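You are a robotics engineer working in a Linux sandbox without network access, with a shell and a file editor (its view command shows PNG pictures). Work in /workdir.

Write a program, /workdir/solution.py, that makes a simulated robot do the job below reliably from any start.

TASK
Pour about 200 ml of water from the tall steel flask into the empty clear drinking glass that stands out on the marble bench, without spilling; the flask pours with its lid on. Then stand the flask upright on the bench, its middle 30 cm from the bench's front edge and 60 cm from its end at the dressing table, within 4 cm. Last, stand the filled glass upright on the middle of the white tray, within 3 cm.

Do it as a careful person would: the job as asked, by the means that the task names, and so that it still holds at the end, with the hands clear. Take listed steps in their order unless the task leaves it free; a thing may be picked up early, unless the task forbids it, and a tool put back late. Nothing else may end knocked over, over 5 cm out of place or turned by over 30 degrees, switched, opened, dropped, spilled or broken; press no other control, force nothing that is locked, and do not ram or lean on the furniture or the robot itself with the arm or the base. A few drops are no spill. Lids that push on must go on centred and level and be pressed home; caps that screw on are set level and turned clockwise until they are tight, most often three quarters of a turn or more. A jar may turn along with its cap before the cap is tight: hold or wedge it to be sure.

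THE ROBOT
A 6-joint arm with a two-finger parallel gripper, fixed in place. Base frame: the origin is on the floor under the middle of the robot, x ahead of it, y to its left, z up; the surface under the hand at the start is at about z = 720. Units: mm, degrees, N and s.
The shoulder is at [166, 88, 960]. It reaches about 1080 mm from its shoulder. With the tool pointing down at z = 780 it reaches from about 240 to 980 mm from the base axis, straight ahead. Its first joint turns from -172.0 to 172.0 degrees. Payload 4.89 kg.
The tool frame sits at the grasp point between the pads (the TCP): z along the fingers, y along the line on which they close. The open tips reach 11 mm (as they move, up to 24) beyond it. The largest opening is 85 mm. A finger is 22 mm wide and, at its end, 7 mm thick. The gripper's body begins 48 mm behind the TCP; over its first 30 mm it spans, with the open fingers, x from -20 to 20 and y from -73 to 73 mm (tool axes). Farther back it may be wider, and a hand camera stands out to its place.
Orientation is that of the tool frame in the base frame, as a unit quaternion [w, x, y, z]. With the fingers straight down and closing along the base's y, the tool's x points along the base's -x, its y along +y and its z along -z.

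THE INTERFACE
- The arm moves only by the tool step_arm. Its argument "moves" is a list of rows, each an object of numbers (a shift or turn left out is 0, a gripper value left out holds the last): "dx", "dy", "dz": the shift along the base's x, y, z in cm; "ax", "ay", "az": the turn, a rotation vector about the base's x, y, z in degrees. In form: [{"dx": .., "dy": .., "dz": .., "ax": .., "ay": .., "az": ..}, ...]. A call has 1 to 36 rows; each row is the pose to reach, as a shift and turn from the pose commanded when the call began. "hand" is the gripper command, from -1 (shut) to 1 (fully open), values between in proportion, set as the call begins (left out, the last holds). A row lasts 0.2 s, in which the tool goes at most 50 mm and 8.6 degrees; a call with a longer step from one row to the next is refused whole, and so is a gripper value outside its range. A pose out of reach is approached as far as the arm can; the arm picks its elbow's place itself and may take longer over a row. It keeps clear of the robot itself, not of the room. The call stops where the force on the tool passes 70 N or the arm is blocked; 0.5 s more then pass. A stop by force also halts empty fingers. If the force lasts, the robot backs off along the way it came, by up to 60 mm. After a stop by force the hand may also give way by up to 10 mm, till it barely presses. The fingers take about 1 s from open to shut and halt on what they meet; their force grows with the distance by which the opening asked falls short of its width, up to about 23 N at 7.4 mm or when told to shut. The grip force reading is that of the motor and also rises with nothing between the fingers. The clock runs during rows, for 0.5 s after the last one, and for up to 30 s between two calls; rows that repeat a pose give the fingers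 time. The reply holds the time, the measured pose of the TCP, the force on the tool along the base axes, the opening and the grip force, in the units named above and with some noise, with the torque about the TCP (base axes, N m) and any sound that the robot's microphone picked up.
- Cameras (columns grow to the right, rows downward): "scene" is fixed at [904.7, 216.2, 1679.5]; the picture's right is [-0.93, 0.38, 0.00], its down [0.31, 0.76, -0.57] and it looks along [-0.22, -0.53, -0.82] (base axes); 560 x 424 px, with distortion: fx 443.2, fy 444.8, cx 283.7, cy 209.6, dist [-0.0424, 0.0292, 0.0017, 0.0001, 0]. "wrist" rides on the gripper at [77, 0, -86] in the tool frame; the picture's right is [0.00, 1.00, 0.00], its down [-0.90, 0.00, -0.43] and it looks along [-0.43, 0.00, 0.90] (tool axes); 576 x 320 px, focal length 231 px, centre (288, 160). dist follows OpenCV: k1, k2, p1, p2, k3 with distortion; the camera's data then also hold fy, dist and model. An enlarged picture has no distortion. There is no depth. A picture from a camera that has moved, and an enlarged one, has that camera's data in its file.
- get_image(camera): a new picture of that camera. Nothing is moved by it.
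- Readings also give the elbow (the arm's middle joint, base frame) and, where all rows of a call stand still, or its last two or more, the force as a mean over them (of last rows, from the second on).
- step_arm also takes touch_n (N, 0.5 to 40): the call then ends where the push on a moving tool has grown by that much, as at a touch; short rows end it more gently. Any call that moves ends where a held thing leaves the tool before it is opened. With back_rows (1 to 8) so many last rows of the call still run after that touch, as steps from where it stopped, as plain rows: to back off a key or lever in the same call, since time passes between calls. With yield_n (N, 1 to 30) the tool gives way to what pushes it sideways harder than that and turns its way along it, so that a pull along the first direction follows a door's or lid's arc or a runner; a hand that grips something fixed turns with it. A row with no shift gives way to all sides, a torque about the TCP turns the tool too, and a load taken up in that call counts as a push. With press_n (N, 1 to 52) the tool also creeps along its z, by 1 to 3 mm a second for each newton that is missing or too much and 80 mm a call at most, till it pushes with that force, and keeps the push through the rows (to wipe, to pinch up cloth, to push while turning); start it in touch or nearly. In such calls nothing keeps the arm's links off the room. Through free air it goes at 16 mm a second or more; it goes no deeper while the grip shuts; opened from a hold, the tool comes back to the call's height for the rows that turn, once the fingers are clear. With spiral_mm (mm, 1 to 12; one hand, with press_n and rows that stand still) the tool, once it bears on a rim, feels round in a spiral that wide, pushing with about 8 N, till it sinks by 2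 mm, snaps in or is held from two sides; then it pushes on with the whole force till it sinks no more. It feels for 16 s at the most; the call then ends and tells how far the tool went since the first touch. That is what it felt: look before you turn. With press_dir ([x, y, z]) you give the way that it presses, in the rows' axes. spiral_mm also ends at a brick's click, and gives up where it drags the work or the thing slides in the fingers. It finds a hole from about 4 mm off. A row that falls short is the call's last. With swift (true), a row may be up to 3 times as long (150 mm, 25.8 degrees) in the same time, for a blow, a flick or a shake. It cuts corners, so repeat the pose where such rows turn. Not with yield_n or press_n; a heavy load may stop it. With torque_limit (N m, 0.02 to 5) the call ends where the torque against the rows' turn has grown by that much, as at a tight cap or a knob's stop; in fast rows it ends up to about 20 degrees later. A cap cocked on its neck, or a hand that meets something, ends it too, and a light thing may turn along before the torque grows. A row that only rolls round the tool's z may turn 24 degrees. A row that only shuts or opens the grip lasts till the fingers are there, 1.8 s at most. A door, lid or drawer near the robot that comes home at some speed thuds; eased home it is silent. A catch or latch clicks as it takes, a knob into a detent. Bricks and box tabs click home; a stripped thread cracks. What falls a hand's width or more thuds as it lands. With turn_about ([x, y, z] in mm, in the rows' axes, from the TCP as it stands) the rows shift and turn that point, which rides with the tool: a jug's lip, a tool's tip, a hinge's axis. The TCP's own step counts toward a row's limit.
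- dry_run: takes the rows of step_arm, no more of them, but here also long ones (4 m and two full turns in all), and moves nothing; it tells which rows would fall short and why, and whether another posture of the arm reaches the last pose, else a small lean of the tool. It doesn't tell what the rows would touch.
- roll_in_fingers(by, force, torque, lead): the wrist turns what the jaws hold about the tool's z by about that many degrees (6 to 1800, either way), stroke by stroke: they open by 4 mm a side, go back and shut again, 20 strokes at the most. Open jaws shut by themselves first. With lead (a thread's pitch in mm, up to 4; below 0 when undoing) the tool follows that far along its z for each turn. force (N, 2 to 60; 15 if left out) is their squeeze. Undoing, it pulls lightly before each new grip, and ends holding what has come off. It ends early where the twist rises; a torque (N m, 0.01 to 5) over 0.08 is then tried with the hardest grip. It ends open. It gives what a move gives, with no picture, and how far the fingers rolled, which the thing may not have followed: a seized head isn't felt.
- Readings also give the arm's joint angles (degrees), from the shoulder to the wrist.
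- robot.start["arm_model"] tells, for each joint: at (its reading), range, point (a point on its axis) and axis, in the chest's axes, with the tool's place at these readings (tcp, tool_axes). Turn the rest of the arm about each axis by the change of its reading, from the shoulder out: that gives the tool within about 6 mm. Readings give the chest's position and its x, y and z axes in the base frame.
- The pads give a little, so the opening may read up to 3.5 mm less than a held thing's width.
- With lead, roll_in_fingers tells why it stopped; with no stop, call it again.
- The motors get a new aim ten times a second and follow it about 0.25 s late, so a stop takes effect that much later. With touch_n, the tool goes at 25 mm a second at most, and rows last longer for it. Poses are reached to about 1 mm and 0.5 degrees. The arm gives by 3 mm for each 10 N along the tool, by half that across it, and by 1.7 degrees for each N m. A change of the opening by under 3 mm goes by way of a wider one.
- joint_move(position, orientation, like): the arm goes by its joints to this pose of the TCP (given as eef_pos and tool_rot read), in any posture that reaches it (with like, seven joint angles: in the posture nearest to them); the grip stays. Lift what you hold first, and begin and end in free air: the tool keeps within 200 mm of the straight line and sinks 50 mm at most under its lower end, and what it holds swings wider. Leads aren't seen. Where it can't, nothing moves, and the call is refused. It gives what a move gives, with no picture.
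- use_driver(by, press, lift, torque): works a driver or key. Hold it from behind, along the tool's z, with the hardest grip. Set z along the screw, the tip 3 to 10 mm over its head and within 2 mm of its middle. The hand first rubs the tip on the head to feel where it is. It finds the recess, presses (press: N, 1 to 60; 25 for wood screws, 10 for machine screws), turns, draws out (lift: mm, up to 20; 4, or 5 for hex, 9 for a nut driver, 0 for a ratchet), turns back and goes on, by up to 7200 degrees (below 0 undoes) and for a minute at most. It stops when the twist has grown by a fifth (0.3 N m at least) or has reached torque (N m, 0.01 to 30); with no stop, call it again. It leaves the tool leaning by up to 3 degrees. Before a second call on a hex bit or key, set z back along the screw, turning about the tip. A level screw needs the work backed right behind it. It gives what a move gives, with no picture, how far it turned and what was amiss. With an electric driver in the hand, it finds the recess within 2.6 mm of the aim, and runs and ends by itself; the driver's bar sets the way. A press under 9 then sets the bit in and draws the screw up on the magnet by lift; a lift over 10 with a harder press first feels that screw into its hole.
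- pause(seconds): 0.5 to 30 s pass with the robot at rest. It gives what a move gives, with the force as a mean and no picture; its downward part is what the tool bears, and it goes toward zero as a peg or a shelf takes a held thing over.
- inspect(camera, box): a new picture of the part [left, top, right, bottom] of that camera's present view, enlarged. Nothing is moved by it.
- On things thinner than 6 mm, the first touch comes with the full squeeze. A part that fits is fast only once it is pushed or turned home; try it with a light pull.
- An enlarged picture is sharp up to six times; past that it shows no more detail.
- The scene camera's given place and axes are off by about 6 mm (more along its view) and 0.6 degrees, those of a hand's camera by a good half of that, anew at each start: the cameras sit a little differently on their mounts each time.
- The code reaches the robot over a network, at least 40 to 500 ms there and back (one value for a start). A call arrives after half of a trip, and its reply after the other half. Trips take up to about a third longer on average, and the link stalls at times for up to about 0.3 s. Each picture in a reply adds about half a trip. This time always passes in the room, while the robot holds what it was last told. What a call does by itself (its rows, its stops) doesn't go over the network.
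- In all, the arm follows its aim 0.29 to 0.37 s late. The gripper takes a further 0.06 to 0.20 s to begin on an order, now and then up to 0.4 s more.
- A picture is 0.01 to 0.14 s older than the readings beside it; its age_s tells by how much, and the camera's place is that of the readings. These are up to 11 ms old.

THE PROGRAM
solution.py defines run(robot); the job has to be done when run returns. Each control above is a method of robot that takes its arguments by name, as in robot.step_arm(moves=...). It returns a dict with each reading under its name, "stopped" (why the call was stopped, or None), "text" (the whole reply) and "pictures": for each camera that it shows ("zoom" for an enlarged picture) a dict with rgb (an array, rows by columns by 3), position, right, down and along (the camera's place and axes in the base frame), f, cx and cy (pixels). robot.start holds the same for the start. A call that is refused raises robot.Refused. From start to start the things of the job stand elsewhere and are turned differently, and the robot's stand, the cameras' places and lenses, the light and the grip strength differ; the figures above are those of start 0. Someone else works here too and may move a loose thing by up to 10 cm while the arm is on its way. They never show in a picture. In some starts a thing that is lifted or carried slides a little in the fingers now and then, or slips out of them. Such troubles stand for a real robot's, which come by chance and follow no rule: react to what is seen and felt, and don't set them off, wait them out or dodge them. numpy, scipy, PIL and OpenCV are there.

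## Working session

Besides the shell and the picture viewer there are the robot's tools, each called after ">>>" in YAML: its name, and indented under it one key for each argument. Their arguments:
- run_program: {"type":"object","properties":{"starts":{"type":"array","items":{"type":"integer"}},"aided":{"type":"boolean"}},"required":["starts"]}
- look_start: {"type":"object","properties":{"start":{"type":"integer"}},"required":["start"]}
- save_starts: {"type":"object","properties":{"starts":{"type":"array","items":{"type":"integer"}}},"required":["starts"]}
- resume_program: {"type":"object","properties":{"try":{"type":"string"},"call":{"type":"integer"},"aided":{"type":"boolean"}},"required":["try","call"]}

Start 0 reads:
t: 0.0
eef_pos: [477.7, -292.8, 1183.5]
tool_rot: [0.0, 0.0, 1.0, 0.0]
contact_force: [0.5, 0.1, 0.7]
moment: [0.01, 0.0, 0.03]
grip_width: 85.3
grasp_force: 0.1
joint angles: [-50.3, 0.3, 0.0, 83.7, 84.1, 90.0, -50.3]
elbow: [65.3, 2.0, 1384.7]
chest position: [0.1, -0.0, 960.0]
chest axes: [[1.0, 0.0002, 0.0], [-0.0002, 1.0, 0.0], [0.0, 0.0, 1.0]]
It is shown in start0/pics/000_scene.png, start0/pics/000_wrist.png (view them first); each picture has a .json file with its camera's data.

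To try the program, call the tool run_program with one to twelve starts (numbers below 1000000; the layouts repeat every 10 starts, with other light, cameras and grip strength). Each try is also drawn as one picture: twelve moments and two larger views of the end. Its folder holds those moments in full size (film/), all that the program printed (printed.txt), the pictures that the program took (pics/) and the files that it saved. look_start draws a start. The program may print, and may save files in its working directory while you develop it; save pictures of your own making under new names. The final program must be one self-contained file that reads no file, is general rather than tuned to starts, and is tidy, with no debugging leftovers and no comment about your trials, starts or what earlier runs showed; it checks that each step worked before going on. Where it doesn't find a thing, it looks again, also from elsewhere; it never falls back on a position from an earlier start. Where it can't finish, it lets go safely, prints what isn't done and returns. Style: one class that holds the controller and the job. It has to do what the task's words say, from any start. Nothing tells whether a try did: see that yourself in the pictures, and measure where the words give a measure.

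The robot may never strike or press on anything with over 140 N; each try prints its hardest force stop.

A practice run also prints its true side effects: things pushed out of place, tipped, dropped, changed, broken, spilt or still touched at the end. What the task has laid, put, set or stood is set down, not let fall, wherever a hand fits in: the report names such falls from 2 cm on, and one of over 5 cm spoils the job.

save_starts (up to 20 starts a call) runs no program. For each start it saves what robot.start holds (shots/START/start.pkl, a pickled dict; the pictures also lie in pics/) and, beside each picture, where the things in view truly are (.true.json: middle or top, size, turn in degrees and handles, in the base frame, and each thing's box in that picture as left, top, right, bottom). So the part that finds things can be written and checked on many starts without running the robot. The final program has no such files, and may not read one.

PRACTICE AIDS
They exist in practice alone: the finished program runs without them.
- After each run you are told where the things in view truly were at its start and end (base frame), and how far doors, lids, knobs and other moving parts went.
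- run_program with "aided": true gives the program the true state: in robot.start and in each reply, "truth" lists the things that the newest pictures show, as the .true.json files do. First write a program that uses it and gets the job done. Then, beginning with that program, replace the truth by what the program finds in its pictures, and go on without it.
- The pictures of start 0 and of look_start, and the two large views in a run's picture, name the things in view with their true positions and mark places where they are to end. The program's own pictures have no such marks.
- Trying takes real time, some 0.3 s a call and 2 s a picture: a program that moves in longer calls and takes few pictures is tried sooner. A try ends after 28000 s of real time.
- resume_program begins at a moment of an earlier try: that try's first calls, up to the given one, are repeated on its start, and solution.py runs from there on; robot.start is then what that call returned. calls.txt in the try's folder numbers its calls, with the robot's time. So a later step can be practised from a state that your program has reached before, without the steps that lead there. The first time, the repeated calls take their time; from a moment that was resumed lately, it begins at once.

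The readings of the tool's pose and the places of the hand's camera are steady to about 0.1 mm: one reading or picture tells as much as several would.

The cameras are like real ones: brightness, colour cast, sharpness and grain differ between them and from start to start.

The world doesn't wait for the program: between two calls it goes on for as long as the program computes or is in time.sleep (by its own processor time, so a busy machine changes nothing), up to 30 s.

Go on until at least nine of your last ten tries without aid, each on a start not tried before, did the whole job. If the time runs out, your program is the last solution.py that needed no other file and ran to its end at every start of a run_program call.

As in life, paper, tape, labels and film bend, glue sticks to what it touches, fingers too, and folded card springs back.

```bash
cd /workdir; ls -laR . | head -50; cat start0/pics/*.json; nproc; free -g; python3 -c "import cv2, scipy, numpy; print(cv2.__version__, scipy.__version__, numpy.__version__)"
```

```text
.:
total 16
drwxr-xr-x  4 agent agent 4096 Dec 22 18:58 .
drwxr-xr-x 22 root  root  4096 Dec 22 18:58 ..
drwxr-xr-x  2 agent agent 4096 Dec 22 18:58 pics
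drwxr-xr-x  3 agent agent 4096 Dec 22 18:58 start0

./pics:
total 8
drwxr-xr-x 2 agent agent 4096 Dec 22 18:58 .
drwxr-xr-x 4 agent agent 4096 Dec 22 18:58 ..

./start0:
total 12
drwxr-xr-x 3 agent agent 4096 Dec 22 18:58 .
drwxr-xr-x 4 agent agent 4096 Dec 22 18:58 ..
drwxr-xr-x 2 agent agent 4096 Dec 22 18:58 pics

./start0/pics:
total 616
drwxr-xr-x 2 agent agent   4096 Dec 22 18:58 .
drwxr-xr-x 3 agent agent   4096 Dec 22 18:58 ..
-rw-r--r-- 1 agent agent    273 Jan  1  1970 000_scene.json
-rw-r--r-- 1 agent agent 355176 Jan  1  1970 000_scene.png
-rw-r--r-- 1 agent agent    194 Jan  1  1970 000_wrist.json
-rw-r--r-- 1 agent agent 256772 Jan  1  1970 000_wrist.png
{"position": [904.7, 216.2, 1679.5], "right": [-0.9256, 0.3785, 0.0], "down": [0.3106, 0.7595, -0.5715], "along": [-0.2163, -0.529, -0.8206], "f": 443.2, "cx": 283.7, "cy": 209.6, "fy": 444.8, "dist": [-0.0424, 0.0292, 0.0017, 0.0001, 0], "model": "radial", "age_s": 0.088}{"position": [400.4, -293.5, 1269.4], "right": [-0.0005, 1.0, 0.001], "down": [0.9024, -0.0001, 0.4309], "along": [0.4309, 0.0011, -0.9024], "f": 231.2, "cx": 288.0, "cy": 160.0, "age_s": 0.042}2
               total        used        free      shared  buff/cache   available
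Mem:               3           0           3           0           0           3
Swap:              0           0           0
4.12.0 1.16.1 2.3.5
```

View /workdir/start0/pics/000_scene.png

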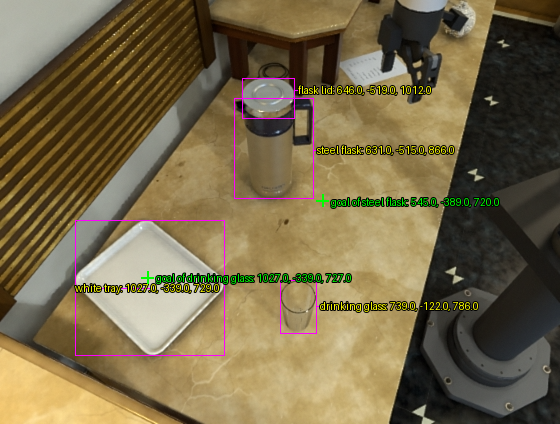

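View /workdir/start0/pics/000_wrist.png

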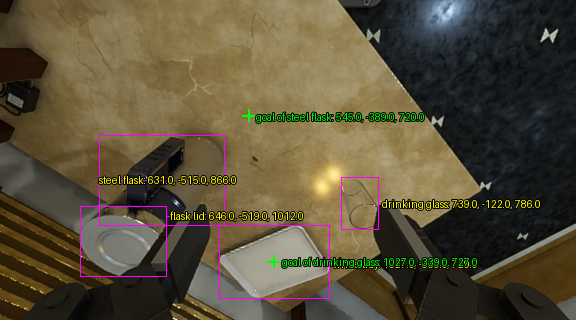

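>>> save_starts:
  starts: [0,1,2,3,4,5,6,7,8,9,10,11,12,13,14,15,16,17,18,19]

```text
shots/0: start.pkl, pics/000_scene.true.json, pics/000_wrist.true.json
shots/1: start.pkl, pics/000_scene.true.json, pics/000_wrist.true.json
shots/2: start.pkl, pics/000_scene.true.json, pics/000_wrist.true.json
shots/3: start.pkl, pics/000_scene.true.json, pics/000_wrist.true.json
shots/4: start.pkl, pics/000_scene.true.json, pics/000_wrist.true.json
shots/5: start.pkl, pics/000_scene.true.json, pics/000_wrist.true.json
shots/6: start.pkl, pics/000_scene.true.json, pics/000_wrist.true.json
shots/7: start.pkl, pics/000_scene.true.json, pics/000_wrist.true.json
shots/8: start.pkl, pics/000_scene.true.json, pics/000_wrist.true.json
shots/9: start.pkl, pics/000_scene.true.json, pics/000_wrist.true.json
shots/10: start.pkl, pics/000_scene.true.json, pics/000_wrist.true.json
shots/11: start.pkl, pics/000_scene.true.json, pics/000_wrist.true.json
shots/12: start.pkl, pics/000_scene.true.json, pics/000_wrist.true.json
shots/13: start.pkl, pics/000_scene.true.json, pics/000_wrist.true.json
shots/14: start.pkl, pics/000_scene.true.json, pics/000_wrist.true.json
shots/15: start.pkl, pics/000_scene.true.json, pics/000_wrist.true.json
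shots/16: start.pkl, pics/000_scene.true.json, pics/000_wrist.true.json
shots/17: start.pkl, pics/000_scene.true.json, pics/000_wrist.true.json
shots/18: start.pkl, pics/000_scene.true.json, pics/000_wrist.true.json
shots/19: start.pkl, pics/000_scene.true.json, pics/000_wrist.true.json
```

```bash
cd /workdir; ls shots/0 shots/0/pics; cat shots/0/pics/*.true.json; python3 -c "
import pickle
s=pickle.load(open('shots/0/start.pkl','rb'))
for k,v in s.items():
    if k=='pictures':
        for c,p in v.items(): print(c,{a:(b if a!='rgb' else b.shape) for a,b in p.items()})
    else: print(k,v)
"
```

```text
shots/0:
pics
start.pkl

shots/0/pics:
000_scene.json
000_scene.png
000_scene.true.json
000_wrist.json
000_wrist.png
000_wrist.true.json
{"time_s": 0.0, "things": [{"name": "steel flask", "centre": [631.0, -515.0, 866.0], "size": [180.0, 114.0, 292.0], "yaw": 167.0, "tilt": 0, "foot_top_z": [720.0, 1012.0], "handles": [[549.0, -497.0, 933.0]], "box": [234, 98, 313, 198]}, {"name": "drinking glass", "centre": [739.0, -122.0, 786.0], "size": [71.0, 71.0, 132.0], "yaw": -9.0, "tilt": 0, "foot_top_z": [720.0, 852.0], "box": [280, 280, 316, 333]}, {"name": "marble bench", "top": [605.0, -456.0, 720.0], "size": [1200.0, 770.0], "yaw": -135.0}, {"name": "white tray", "centre": [1027.0, -339.0, 729.0], "size": [231.0, 297.0, 19.0], "yaw": -152.0, "tilt": 0, "foot_top_z": [720.0, 739.0], "box": [75, 220, 224, 355]}, {"name": "flask lid", "centre": [646.0, -519.0, 1012.0], "size": [117.0, 117.0, 44.0], "yaw": 167.0, "tilt": 0, "foot_top_z": [990.0, 1034.0], "box": [242, 78, 294, 118]}]}{"time_s": 0.0, "things": [{"name": "steel flask", "centre": [631.0, -515.0, 866.0], "size": [180.0, 114.0, 292.0], "yaw": 167.0, "tilt": 0, "foot_top_z": [720.0, 1012.0], "handles": [[549.0, -497.0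, 933.0]], "box": [99, 135, 224, 225]}, {"name": "drinking glass", "centre": [739.0, -122.0, 786.0], "size": [71.0, 71.0, 132.0], "yaw": -9.0, "tilt": 0, "foot_top_z": [720.0, 852.0], "box": [341, 177, 378, 229]}, {"name": "marble bench", "top": [605.0, -456.0, 720.0], "size": [1200.0, 770.0], "yaw": -135.0}, {"name": "white tray", "centre": [1027.0, -339.0, 729.0], "size": [231.0, 297.0, 19.0], "yaw": -152.0, "tilt": 0, "foot_top_z": [720.0, 739.0], "box": [219, 225, 329, 298]}, {"name": "flask lid", "centre": [646.0, -519.0, 1012.0], "size": [117.0, 117.0, 44.0], "yaw": 167.0, "tilt": 0, "foot_top_z": [990.0, 1034.0], "box": [80, 206, 166, 276]}]}stopped None
text t: 0.0
eef_pos: [477.7, -292.8, 1183.5]
tool_rot: [0.0, 0.0, 1.0, 0.0]
contact_force: [0.5, 0.1, 0.7]
moment: [0.01, 0.0, 0.03]
grip_width: 85.3
grasp_force: 0.1
joint angles: [-50.3, 0.3, 0.0, 83.7, 84.1, 90.0, -50.3]
elbow: [65.3, 2.0, 1384.7]
chest position: [0.1, -0.0, 960.0]
chest axes: [[1.0, 0.0002, 0.0], [-0.0002, 1.0, 0.0], [0.0, 0.0, 1.0]]
t 0.0
eef_pos [477.7, -292.8, 1183.5]
tool_rot [0.0, 0.0, 1.0, 0.0]
contact_force [0.5, 0.1, 0.7]
moment [0.01, 0.0, 0.03]
grip_width 85.3
grasp_force 0.1
joint angles [-50.3, 0.3, 0.0, 83.7, 84.1, 90.0, -50.3]
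elbow [65.3, 2.0, 1384.7]
chest position [0.1, -0.0, 960.0]
chest axes [[1.0, 0.0002, 0.0], [-0.0002, 1.0, 0.0], [0.0, 0.0, 1.0]]
scene {'position': array([ 904.7,  216.2, 1679.5]), 'right': array([-0.9256,  0.3785,  0.    ]), 'down': array([ 0.3106,  0.7595, -0.5715]), 'along': array([-0.2163, -0.529 , -0.8206]), 'f': 443.2, 'cx': 283.7, 'cy': 209.6, 'fy': 444.8, 'dist': array([-0.0424,  0.0292,  0.0017,  0.0001,  0.    ]), 'model': 'radial', 'age_s': 0.088, 'rgb': (424, 560, 3)}
wrist {'position': array([ 400.4, -293.5, 1269.4]), 'right': array([-5.e-04,  1.e+00,  1.e-03]), 'down': array([ 9.024e-01, -1.000e-04,  4.309e-01]), 'along': array([ 0.4309,  0.0011, -0.9024]), 'f': 231.2, 'cx': 288.0, 'cy': 160.0, 'age_s': 0.042, 'rgb': (320, 576, 3)}
arm_model {'at': [-50.29, 0.34, 0.0, 83.72, 84.06, 90.0, -50.3], 'range': [[-170.0, 170.0], [-95.0, 112.0], [0.0, 0.0], [2.0, 164.0], [-66.0, 273.0], [-170.0, 170.0], [-175.0, 175.0]], 'point': [[60.0, 0.0, 0.0], [166.2, 88.2, 0.0], [166.2, 88.2, 0.0], [67.0, 2.5, 425.0], [316.1, -297.4, 465.5], [413.8, -216.3, 465.5], [477.7, -293.2, 365.5]], 'axis': [[0.0, 0.0, 1.0], [0.7693, 0.6389, 0.0], [0.0, 0.0, 0.0], [0.7693, 0.6389, 0.0], [-0.7693, -0.6389, 0.0], [-0.6389, 0.7693, 0.0], [0.0, 0.0, -1.0]], 'slides': [False, False, False, False, False, False, False], 'tcp': [477.7, -293.2, 223.5], 'tool_axes': [[-1.0, -0.0002, 0.0], [-0.0002, 1.0, 0.0], [0.0, 0.0, -1.0]]}
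```

```bash
cd /workdir; python3 -c "
from PIL import Image
for cam,(w,h),n in (('scene',(560,424),3),('wrist',(576,320),3)):
  for b in (0,1):
    ims=[Image.open(f'shots/{i}/pics/000_{cam}.png') for i in range(b*10,b*10+10)]
    print([i.size for i in ims])
    M=Image.new('RGB',(w*n,h*4))
    for i,im in enumerate(ims): M.paste(im,((i%n)*w,(i//n)*h))
    M.save(f'pics/m_{cam}{b}.png')
"
```

```text
[(560, 424), (560, 424), (560, 424), (560, 424), (560, 424), (560, 424), (560, 424), (560, 424), (560, 424), (560, 424)]
[(560, 424), (560, 424), (560, 424), (560, 424), (560, 424), (560, 424), (560, 424), (560, 424), (560, 424), (560, 424)]
[(576, 320), (576, 320), (576, 320), (576, 320), (576, 320), (576, 320), (576, 320), (576, 320), (576, 320), (576, 320)]
[(576, 320), (576, 320), (576, 320), (576, 320), (576, 320), (576, 320), (576, 320), (576, 320), (576, 320), (576, 320)]
```

View /workdir/pics/m_scene0.png

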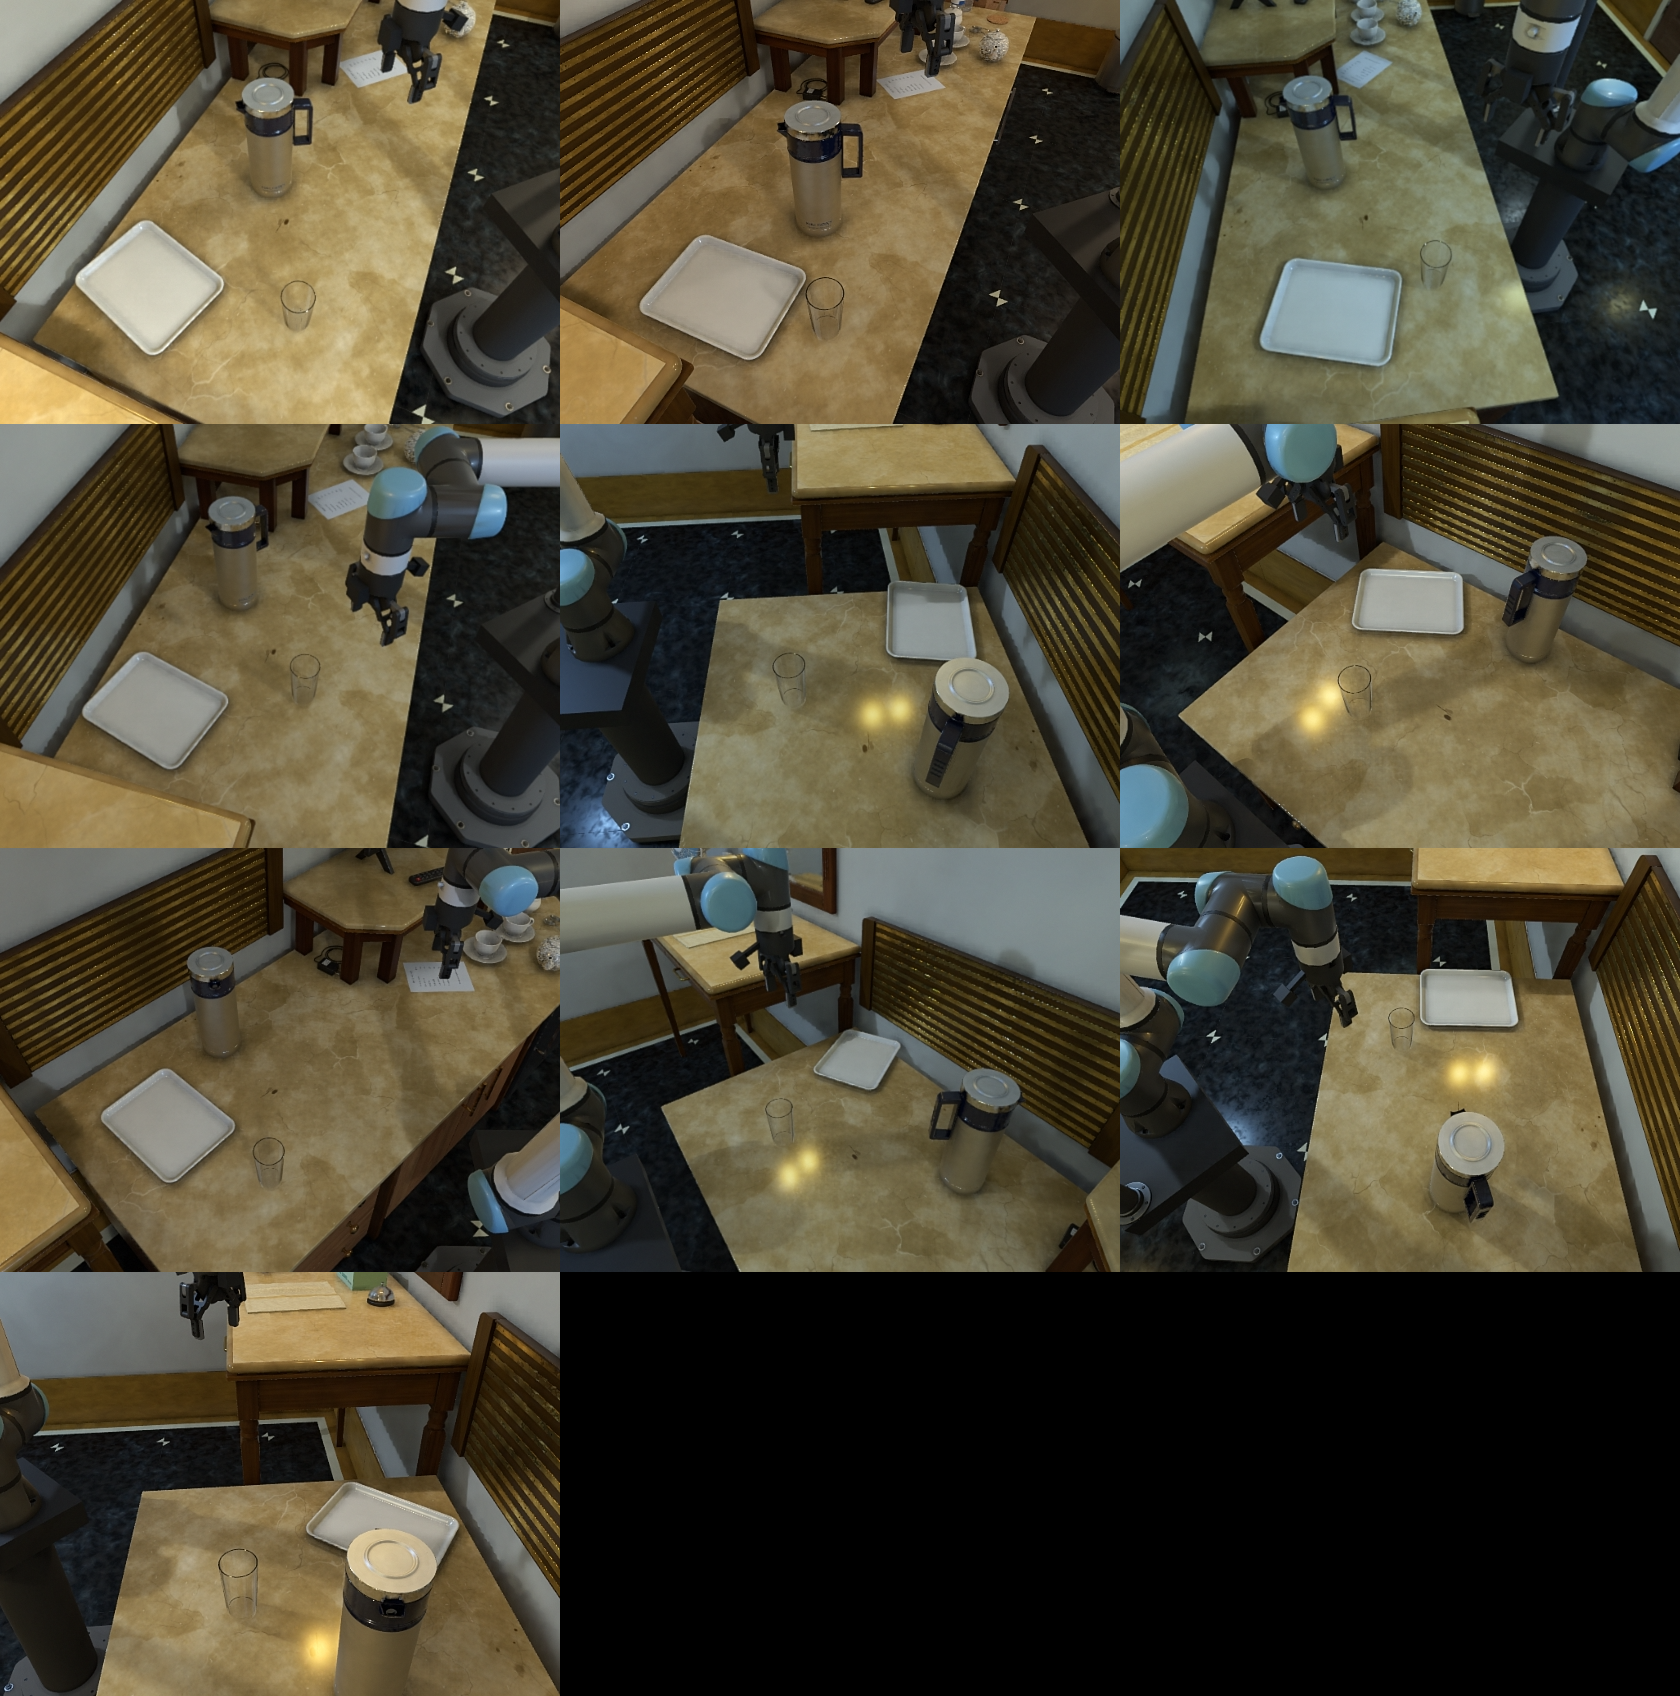

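View /workdir/pics/m_wrist0.png

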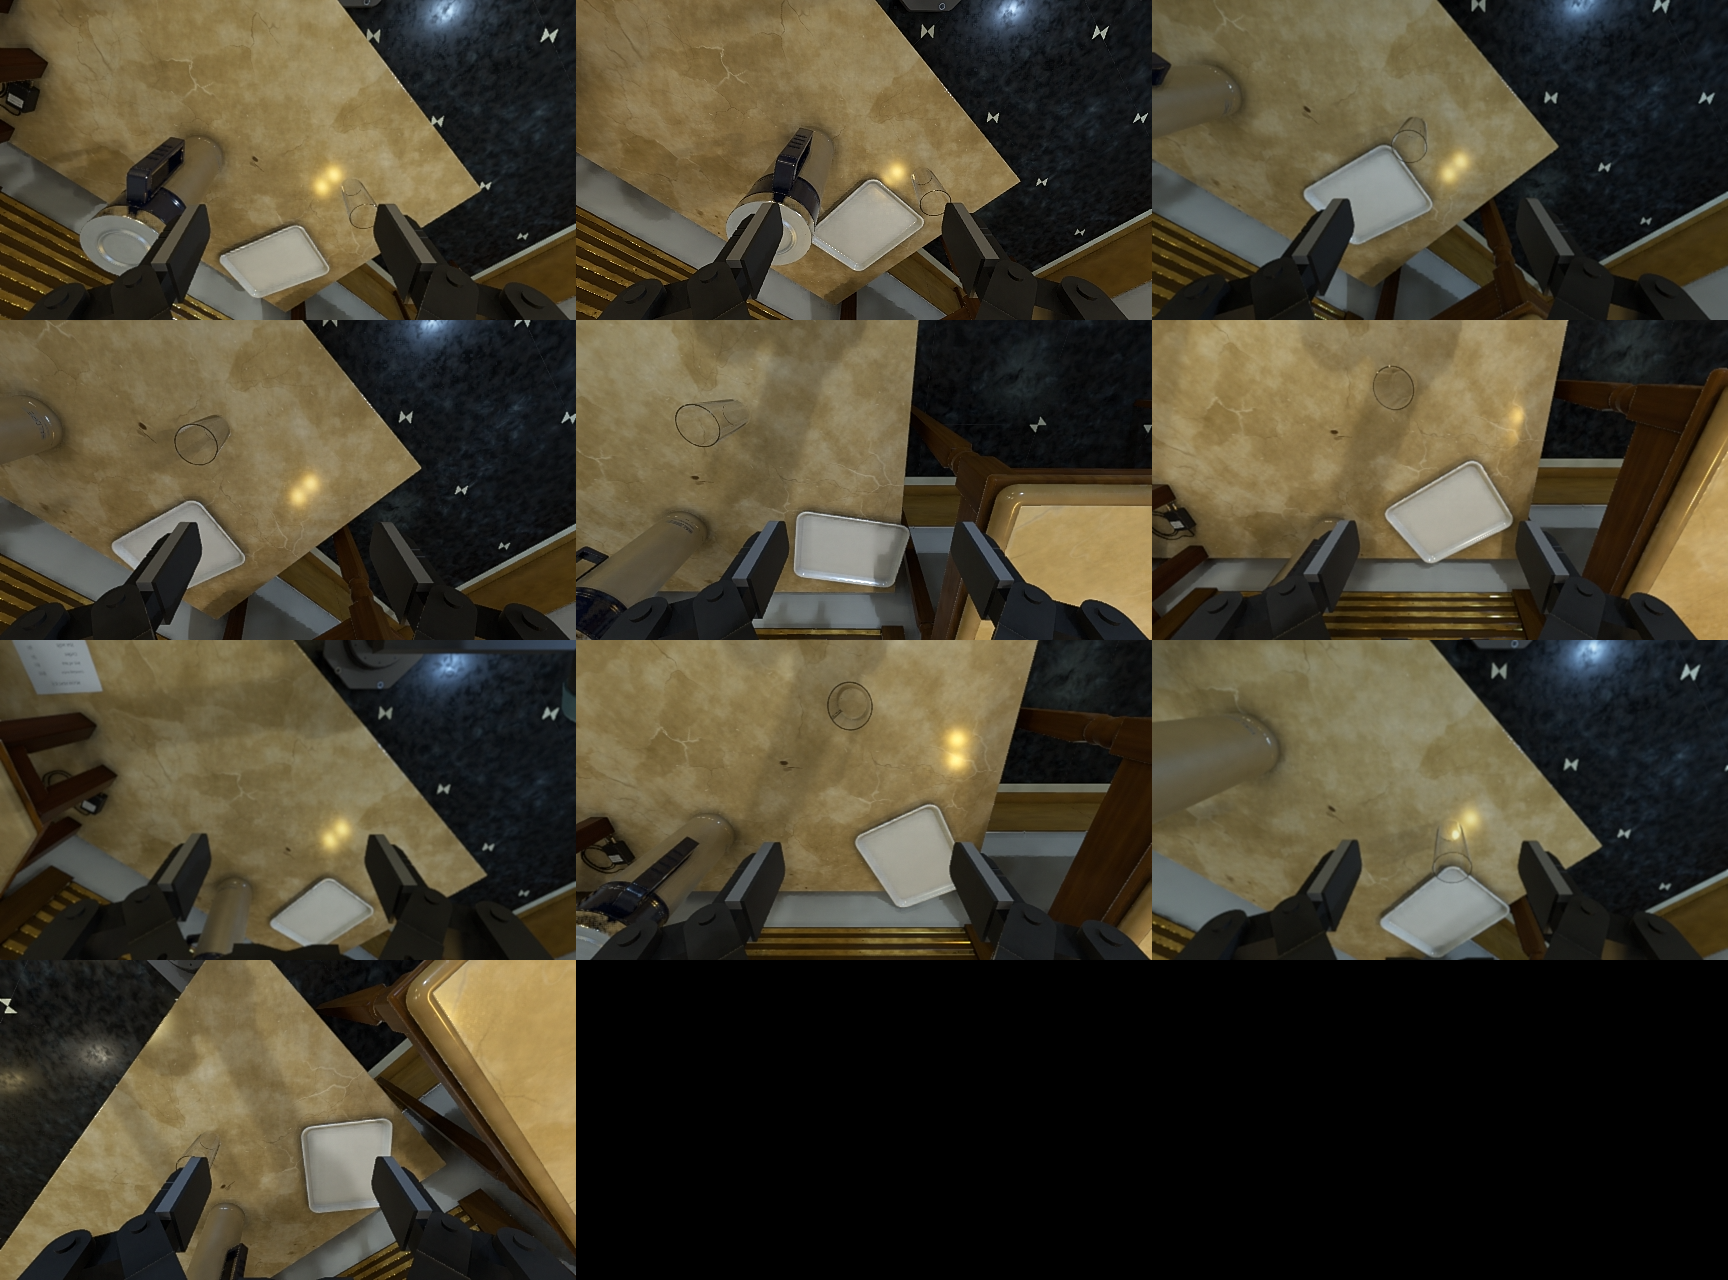

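```bash
cd /workdir; python3 -c "
import pickle,json
for i in range(20):
    s=pickle.load(open(f'shots/{i}/start.pkl','rb'))
    T={}
    for c in ('scene','wrist'):
        for t in json.load(open(f'shots/{i}/pics/000_{c}.true.json'))['things']: T[t['name']]=t
    print(i,s['eef_pos'],s['tool_rot'],s['pictures']['scene']['position'],s['pictures']['scene']['along'], s['pictures']['scene']['f'],s['pictures']['wrist']['f'])
    for n,t in T.items(): print('    ',n,t.get('centre',t.get('top')),t['size'],t['yaw'],t.get('handles',''))
"
```

```text
0 [477.7, -292.8, 1183.5] [0.0, 0.0, 1.0, 0.0] [ 904.7  216.2 1679.5] [-0.2163 -0.529  -0.8206] 443.2 231.2
     steel flask [631.0, -515.0, 866.0] [180.0, 114.0, 292.0] 167.0 [[549.0, -497.0, 933.0]]
     drinking glass [739.0, -122.0, 786.0] [71.0, 71.0, 132.0] -9.0 
     marble bench [605.0, -456.0, 720.0] [1200.0, 770.0] -135.0 
     white tray [1027.0, -339.0, 729.0] [231.0, 297.0, 19.0] -152.0 
     flask lid [646.0, -519.0, 1012.0] [117.0, 117.0, 44.0] 167.0 
1 [466.3, -310.7, 1191.6] [0.0, 0.0, 1.0, 0.0] [ 815.8  277.5 1521.3] [-0.2412 -0.6522 -0.7186] 431.8 231.2
     steel flask [605.0, -434.0, 866.0] [180.0, 114.0, 292.0] 165.0 [[523.0, -413.0, 933.0]]
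     drinking glass [698.0, -145.0, 786.0] [71.0, 71.0, 132.0] 58.0 
     marble bench [569.0, -562.0, 720.0] [1200.0, 770.0] -135.0 
     white tray [879.0, -300.0, 729.0] [231.0, 297.0, 19.0] -134.0 
     flask lid [620.0, -438.0, 1012.0] [117.0, 117.0, 44.0] 165.0 
2 [531.3, -67.6, 1188.4] [0.0, 0.0, 1.0, 0.0] [1017.7   89.4 1601.9] [-0.4761 -0.3704 -0.7976] 386.8 231.2
     steel flask [533.0, -567.0, 866.0] [180.0, 114.0, 292.0] 136.0 [[473.0, -508.0, 933.0]]
     drinking glass [629.0, -124.0, 786.0] [71.0, 71.0, 132.0] -145.0 
     marble bench [534.0, -456.0, 720.0] [1200.0, 770.0] -135.0 
     white tray [838.0, -262.0, 729.0] [231.0, 297.0, 19.0] 31.0 
3 [623.6, -139.9, 1139.2] [0.0, 0.0, 1.0, 0.0] [1069.4  341.  1871.4] [-0.3093 -0.5659 -0.7642] 536.4 231.2
     steel flask [636.0, -682.0, 866.0] [180.0, 114.0, 292.0] -170.0 [[554.0, -697.0, 933.0]]
     drinking glass [660.0, -290.0, 786.0] [71.0, 71.0, 132.0] 6.0 
     marble bench [605.0, -527.0, 720.0] [1200.0, 770.0] -135.0 
     white tray [998.0, -433.0, 729.0] [231.0, 297.0, 19.0] -150.0 
4 [521.3, 112.0, 1145.7] [0.0, 0.0, 1.0, 0.0] [ 597.9 -766.2 1589.6] [ 0.0592  0.6837 -0.7274] 433.1 231.2
     steel flask [828.0, -388.0, 866.0] [180.0, 114.0, 292.0] -124.0 [[781.0, -457.0, 933.0]]
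     drinking glass [530.0, -164.0, 786.0] [71.0, 71.0, 132.0] 93.0 
     marble bench [700.0, -395.0, 720.0] [1200.0, 770.0] -90.0 
     white tray [907.0, 67.0, 729.0] [231.0, 297.0, 19.0] -10.0 
5 [528.6, 51.2, 1186.6] [0.0, 0.0, 1.0, 0.0] [ 127.4 -424.2 1640.9] [ 0.4953  0.3749 -0.7837] 445.2 231.2
     steel flask [871.0, -251.0, 866.0] [180.0, 114.0, 292.0] 156.0 [[794.0, -216.0, 933.0]]
     drinking glass [478.0, -28.0, 786.0] [71.0, 71.0, 132.0] 171.0 
     marble bench [600.0, -295.0, 720.0] [1200.0, 770.0] -90.0 
     white tray [821.0, 78.0, 729.0] [231.0, 297.0, 19.0] -147.0 
6 [302.6, -379.5, 1186.2] [0.0, 0.0, 1.0, 0.0] [ 605.5  505.2 1904.8] [ 0.0073 -0.6454 -0.7638] 536.4 231.2
     steel flask [824.0, -569.0, 866.0] [180.0, 114.0, 292.0] -75.0 [[846.0, -650.0, 933.0]]
     drinking glass [660.0, -117.0, 786.0] [71.0, 71.0, 132.0] 101.0 
     marble bench [605.0, -456.0, 720.0] [1200.0, 770.0] -135.0 
     white tray [933.0, -270.0, 729.0] [231.0, 297.0, 19.0] -131.0 
7 [559.9, 31.4, 1156.8] [0.001, 0.0, 1.0, 0.0] [ 235.4 -635.5 1536.1] [ 0.4736  0.6275 -0.618 ] 364.0 231.2
     steel flask [809.0, -357.0, 866.0] [180.0, 114.0, 292.0] 138.0 [[747.0, -301.0, 933.0]]
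     drinking glass [507.0, 8.0, 786.0] [71.0, 71.0, 132.0] 13.0 
     marble bench [650.0, -245.0, 720.0] [1200.0, 770.0] -90.0 
     white tray [910.0, 171.0, 729.0] [231.0, 297.0, 19.0] -62.0 
8 [464.5, -249.4, 1083.7] [0.0, 0.0, 1.0, 0.0] [ 224.8 -717.4 1701. ] [ 0.3554  0.3914 -0.8488] 397.0 231.2
     steel flask [473.0, -631.0, 866.0] [180.0, 114.0, 292.0] -119.0 [[433.0, -705.0, 933.0]]
     drinking glass [671.0, -227.0, 786.0] [71.0, 71.0, 132.0] 104.0 
     marble bench [569.0, -562.0, 720.0] [1200.0, 770.0] -135.0 
     white tray [945.0, -237.0, 729.0] [231.0, 297.0, 19.0] -134.0 
     flask lid [481.0, -618.0, 1012.0] [117.0, 117.0, 44.0] -119.0 
9 [373.1, 392.8, 1173.5] [0.0, 0.0, 1.0, 0.0] [1079.5 -245.4 1500.9] [-0.5106  0.6169 -0.5989] 494.6 231.2
     steel flask [879.0, 211.0, 866.0] [180.0, 114.0, 292.0] 124.0 [[831.0, 281.0, 933.0]]
     drinking glass [607.0, 185.0, 786.0] [71.0, 71.0, 132.0] 94.0 
     marble bench [845.0, 145.0, 720.0] [1200.0, 770.0] -45.0 
     white tray [700.0, 557.0, 729.0] [231.0, 297.0, 19.0] -83.0 
10 [437.0, -225.3, 1113.7] [-0.001, 0.0, 1.0, -0.001] [ 532.4 -880.  1632.4] [ 0.15    0.6423 -0.7516] 430.3 231.2
     steel flask [631.0, -515.0, 866.0] [180.0, 114.0, 292.0] 167.0 [[549.0, -497.0, 933.0]]
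     drinking glass [739.0, -122.0, 786.0] [71.0, 71.0, 132.0] -9.0 
     marble bench [605.0, -456.0, 720.0] [1200.0, 770.0] -135.0 
     white tray [1027.0, -339.0, 729.0] [231.0, 297.0, 19.0] -152.0 
     flask lid [646.0, -519.0, 1012.0] [117.0, 117.0, 44.0] 167.0 
11 [513.1, -225.9, 1142.1] [0.0, 0.0, 1.0, 0.0] [ 758.1  371.6 1418.3] [-0.1666 -0.7757 -0.6087] 457.4 231.2
     steel flask [604.0, -434.0, 866.0] [180.0, 114.0, 292.0] 165.0 [[523.0, -413.0, 933.0]]
     drinking glass [698.0, -145.0, 786.0] [71.0, 71.0, 132.0] 58.0 
     marble bench [569.0, -562.0, 720.0] [1200.0, 770.0] -135.0 
     white tray [879.0, -301.0, 729.0] [231.0, 297.0, 19.0] -134.0 
     flask lid [619.0, -438.0, 1012.0] [117.0, 117.0, 44.0] 165.0 
12 [525.0, -173.0, 1089.1] [0.0, 0.0, 1.0, 0.0] [1050.6  240.5 1456.4] [-0.5636 -0.5624 -0.605 ] 501.6 231.2
     steel flask [533.0, -567.0, 866.0] [180.0, 114.0, 292.0] 136.0 [[473.0, -508.0, 933.0]]
     drinking glass [629.0, -124.0, 786.0] [71.0, 71.0, 132.0] -145.0 
     marble bench [534.0, -456.0, 720.0] [1200.0, 770.0] -135.0 
     white tray [838.0, -262.0, 729.0] [231.0, 297.0, 19.0] 31.0 
     flask lid [544.0, -578.0, 1012.0] [117.0, 117.0, 44.0] 136.0 
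13 [551.2, -80.8, 1156.5] [0.0, 0.0, 1.0, 0.0] [1236.1  417.7 1707.9] [-0.4442 -0.6605 -0.6053] 536.4 231.2
     steel flask [636.0, -682.0, 866.0] [180.0, 114.0, 292.0] -170.0 [[554.0, -697.0, 933.0]]
     drinking glass [660.0, -290.0, 786.0] [71.0, 71.0, 132.0] 6.0 
     marble bench [605.0, -527.0, 720.0] [1200.0, 770.0] -135.0 
     white tray [998.0, -433.0, 729.0] [231.0, 297.0, 19.0] -150.0 
14 [559.3, 39.8, 1180.2] [0.001, 0.0, 1.0, 0.0] [ 799.2 -801.4 1540.4] [-0.1782  0.7127 -0.6784] 423.7 231.2
     steel flask [828.0, -388.0, 866.0] [180.0, 114.0, 292.0] -124.0 [[781.0, -457.0, 933.0]]
     drinking glass [530.0, -164.0, 786.0] [71.0, 71.0, 132.0] 93.0 
     marble bench [700.0, -395.0, 720.0] [1200.0, 770.0] -90.0 
     white tray [907.0, 67.0, 729.0] [231.0, 297.0, 19.0] -10.0 
15 [433.0, 250.8, 1101.5] [0.001, 0.0, 1.0, 0.0] [ 295.2 -679.3 1538.9] [ 0.3504  0.6633 -0.6612] 382.2 231.2
     steel flask [871.0, -251.0, 866.0] [180.0, 114.0, 292.0] 156.0 [[794.0, -217.0, 933.0]]
     drinking glass [478.0, -28.0, 786.0] [71.0, 71.0, 132.0] 171.0 
     marble bench [600.0, -295.0, 720.0] [1200.0, 770.0] -90.0 
     white tray [821.0, 78.0, 729.0] [231.0, 297.0, 19.0] -147.0 
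16 [552.1, 95.8, 1158.0] [0.0, 0.0, 1.0, 0.0] [ 215.5 -913.4 1925.8] [ 0.4092  0.5156 -0.7528] 536.4 231.2
     steel flask [824.0, -569.0, 866.0] [180.0, 114.0, 292.0] -75.0 [[846.0, -650.0, 933.0]]
     drinking glass [660.0, -117.0, 786.0] [71.0, 71.0, 132.0] 101.0 
     marble bench [605.0, -456.0, 720.0] [1200.0, 770.0] -135.0 
     white tray [933.0, -270.0, 729.0] [231.0, 297.0, 19.0] -131.0 
17 [560.2, 17.7, 1177.9] [0.0, 0.0, 1.0, 0.0] [ 385.9  642.5 1493.7] [ 0.2419 -0.7583 -0.6053] 433.2 231.2
     steel flask [809.0, -357.0, 866.0] [180.0, 114.0, 292.0] 138.0 [[747.0, -301.0, 933.0]]
     drinking glass [507.0, 8.0, 786.0] [71.0, 71.0, 132.0] 13.0 
     marble bench [650.0, -245.0, 720.0] [1200.0, 770.0] -90.0 
     white tray [910.0, 171.0, 729.0] [231.0, 297.0, 19.0] -62.0 
18 [541.4, 144.0, 1100.3] [0.0, 0.0, 1.0, 0.0] [  94.  -561.5 1698.1] [ 0.5206  0.255  -0.8149] 425.0 231.2
     steel flask [473.0, -631.0, 866.0] [180.0, 114.0, 292.0] -119.0 [[433.0, -705.0, 933.0]]
     drinking glass [671.0, -227.0, 786.0] [71.0, 71.0, 132.0] 104.0 
     marble bench [569.0, -562.0, 720.0] [1200.0, 770.0] -135.0 
     white tray [945.0, -237.0, 729.0] [231.0, 297.0, 19.0] -134.0 
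19 [500.0, -2.8, 1136.7] [0.0, -0.001, 1.0, 0.0] [ 136.3  618.  1603.9] [ 0.5238 -0.3955 -0.7544] 453.8 231.2
     steel flask [879.0, 212.0, 866.0] [180.0, 114.0, 292.0] 125.0 [[831.0, 281.0, 933.0]]
     drinking glass [607.0, 185.0, 786.0] [71.0, 71.0, 132.0] 94.0 
     marble bench [845.0, 145.0, 720.0] [1200.0, 770.0] -45.0 
     white tray [700.0, 557.0, 729.0] [231.0, 297.0, 19.0] -83.0 
```

>>> look_start:
  start: 9

```text
t: 0.0
eef_pos: [373.1, 392.8, 1173.5]
tool_rot: [0.0, 0.0, 1.0, 0.0]
contact_force: [0.9, -0.9, -0.4]
moment: [-0.02, 0.05, 0.04]
grip_width: 85.4
grasp_force: 0.0
joint angles: [36.0, -0.9, 0.0, 86.4, 85.5, 90.0, 35.9]
elbow: [49.4, 0.5, 1385.9]
chest position: [-0.0, 0.0, 960.0]
chest axes: [[1.0, 0.0, 0.0], [0.0, 1.0, 0.0], [0.0, 0.0, 1.0]]
pictures: runs/002_start9/pics/000_scene.png, runs/002_start9/pics/000_wrist.png
```

>>> look_start:
  start: 4

```text
t: 0.0
eef_pos: [521.3, 112.0, 1145.7]
tool_rot: [0.0, 0.0, 1.0, 0.0]
contact_force: [0.3, -0.4, -0.1]
moment: [-0.02, -0.01, 0.0]
grip_width: 85.2
grasp_force: 0.0
joint angles: [-2.8, -4.9, 0.0, 94.3, 89.4, 90.0, -2.7]
elbow: [25.1, 7.4, 1381.9]
chest position: [0.2, -0.0, 960.1]
chest axes: [[1.0, -0.0002, 0.0], [0.0002, 1.0, 0.0], [0.0, 0.0, 1.0]]
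pictures: runs/003_start4/pics/000_scene.png, runs/003_start4/pics/000_wrist.png
```

```bash
cd /workdir; python3 -c "
import pickle,json,numpy as np
for i in range(10):
    s=pickle.load(open(f'shots/{i}/start.pkl','rb'))
    T={}
    for c in ('scene','wrist'):
        for t in json.load(open(f'shots/{i}/pics/000_{c}.true.json'))['things']: T[t['name']]=t
    b=T['marble bench']; a=np.radians(b['yaw']); R=np.array([[np.cos(a),np.sin(a)],[-np.sin(a),np.cos(a)]]); o=np.array(b['top'][:2])
    f=lambda p:(R@(np.array(p[:2])-o)+[600,385]).round()
    fl=T['steel flask']; az=np.degrees(np.arctan2(fl['centre'][1],fl['centre'][0]))
    print(i,'robot',f([0,0]),'flask',f(fl['centre']),'hyaw(bench)',(fl['yaw']-b['yaw']+180)%360-180,'h rel toward robot',round((fl['yaw']-az)%360-180),'r',round(np.hypot(*fl['centre'][:2])),'glass',f(T['drinking glass']['centre']),'tray',f(T['white tray']['centre']), round(np.hypot(*T['white tray']['centre'][:2])))
"
```

```text
0 robot [ 705. -365.] flask [623. 445.] hyaw(bench) -58.0 h rel toward robot 26 r 814 glass [269. 244.] tray [219. 601.] 1082
1 robot [ 605. -415.] flask [484. 320.] hyaw(bench) -60.0 h rel toward robot 21 r 745 glass [214. 181.] tray [196. 419.] 929
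2 robot [ 655. -315.] flask [679. 463.] hyaw(bench) -89.0 h rel toward robot 3 r 778 glass [298. 217.] tray [248. 463.] 878
3 robot [ 655. -415.] flask [688. 517.] hyaw(bench) -35.0 h rel toward robot 57 r 933 glass [394. 256.] tray [256. 596.] 1088
4 robot [ 205. -315.] flask [593. 513.] hyaw(bench) -34.0 h rel toward robot 81 r 914 glass [369. 215.] tray [138. 592.] 909
5 robot [ 305. -215.] flask [556. 656.] hyaw(bench) -114.0 h rel toward robot -8 r 906 glass [333. 263.] tray [227. 606.] 825
6 robot [ 705. -365.] flask [525. 620.] hyaw(bench) 60.0 h rel toward robot 140 r 1001 glass [321. 184.] tray [237. 485.] 971
7 robot [ 355. -265.] flask [712. 544.] hyaw(bench) -132.0 h rel toward robot -18 r 884 glass [347. 242.] tray [184. 645.] 926
8 robot [ 605. -415.] flask [717. 366.] hyaw(bench) 16.0 h rel toward robot 114 r 789 glass [291. 220.] tray [104. 421.] 974
9 robot [ 105. -315.] flask [577. 456.] hyaw(bench) 169.0 h rel toward robot -69 r 904 glass [403. 245.] tray [206. 574.] 895
```

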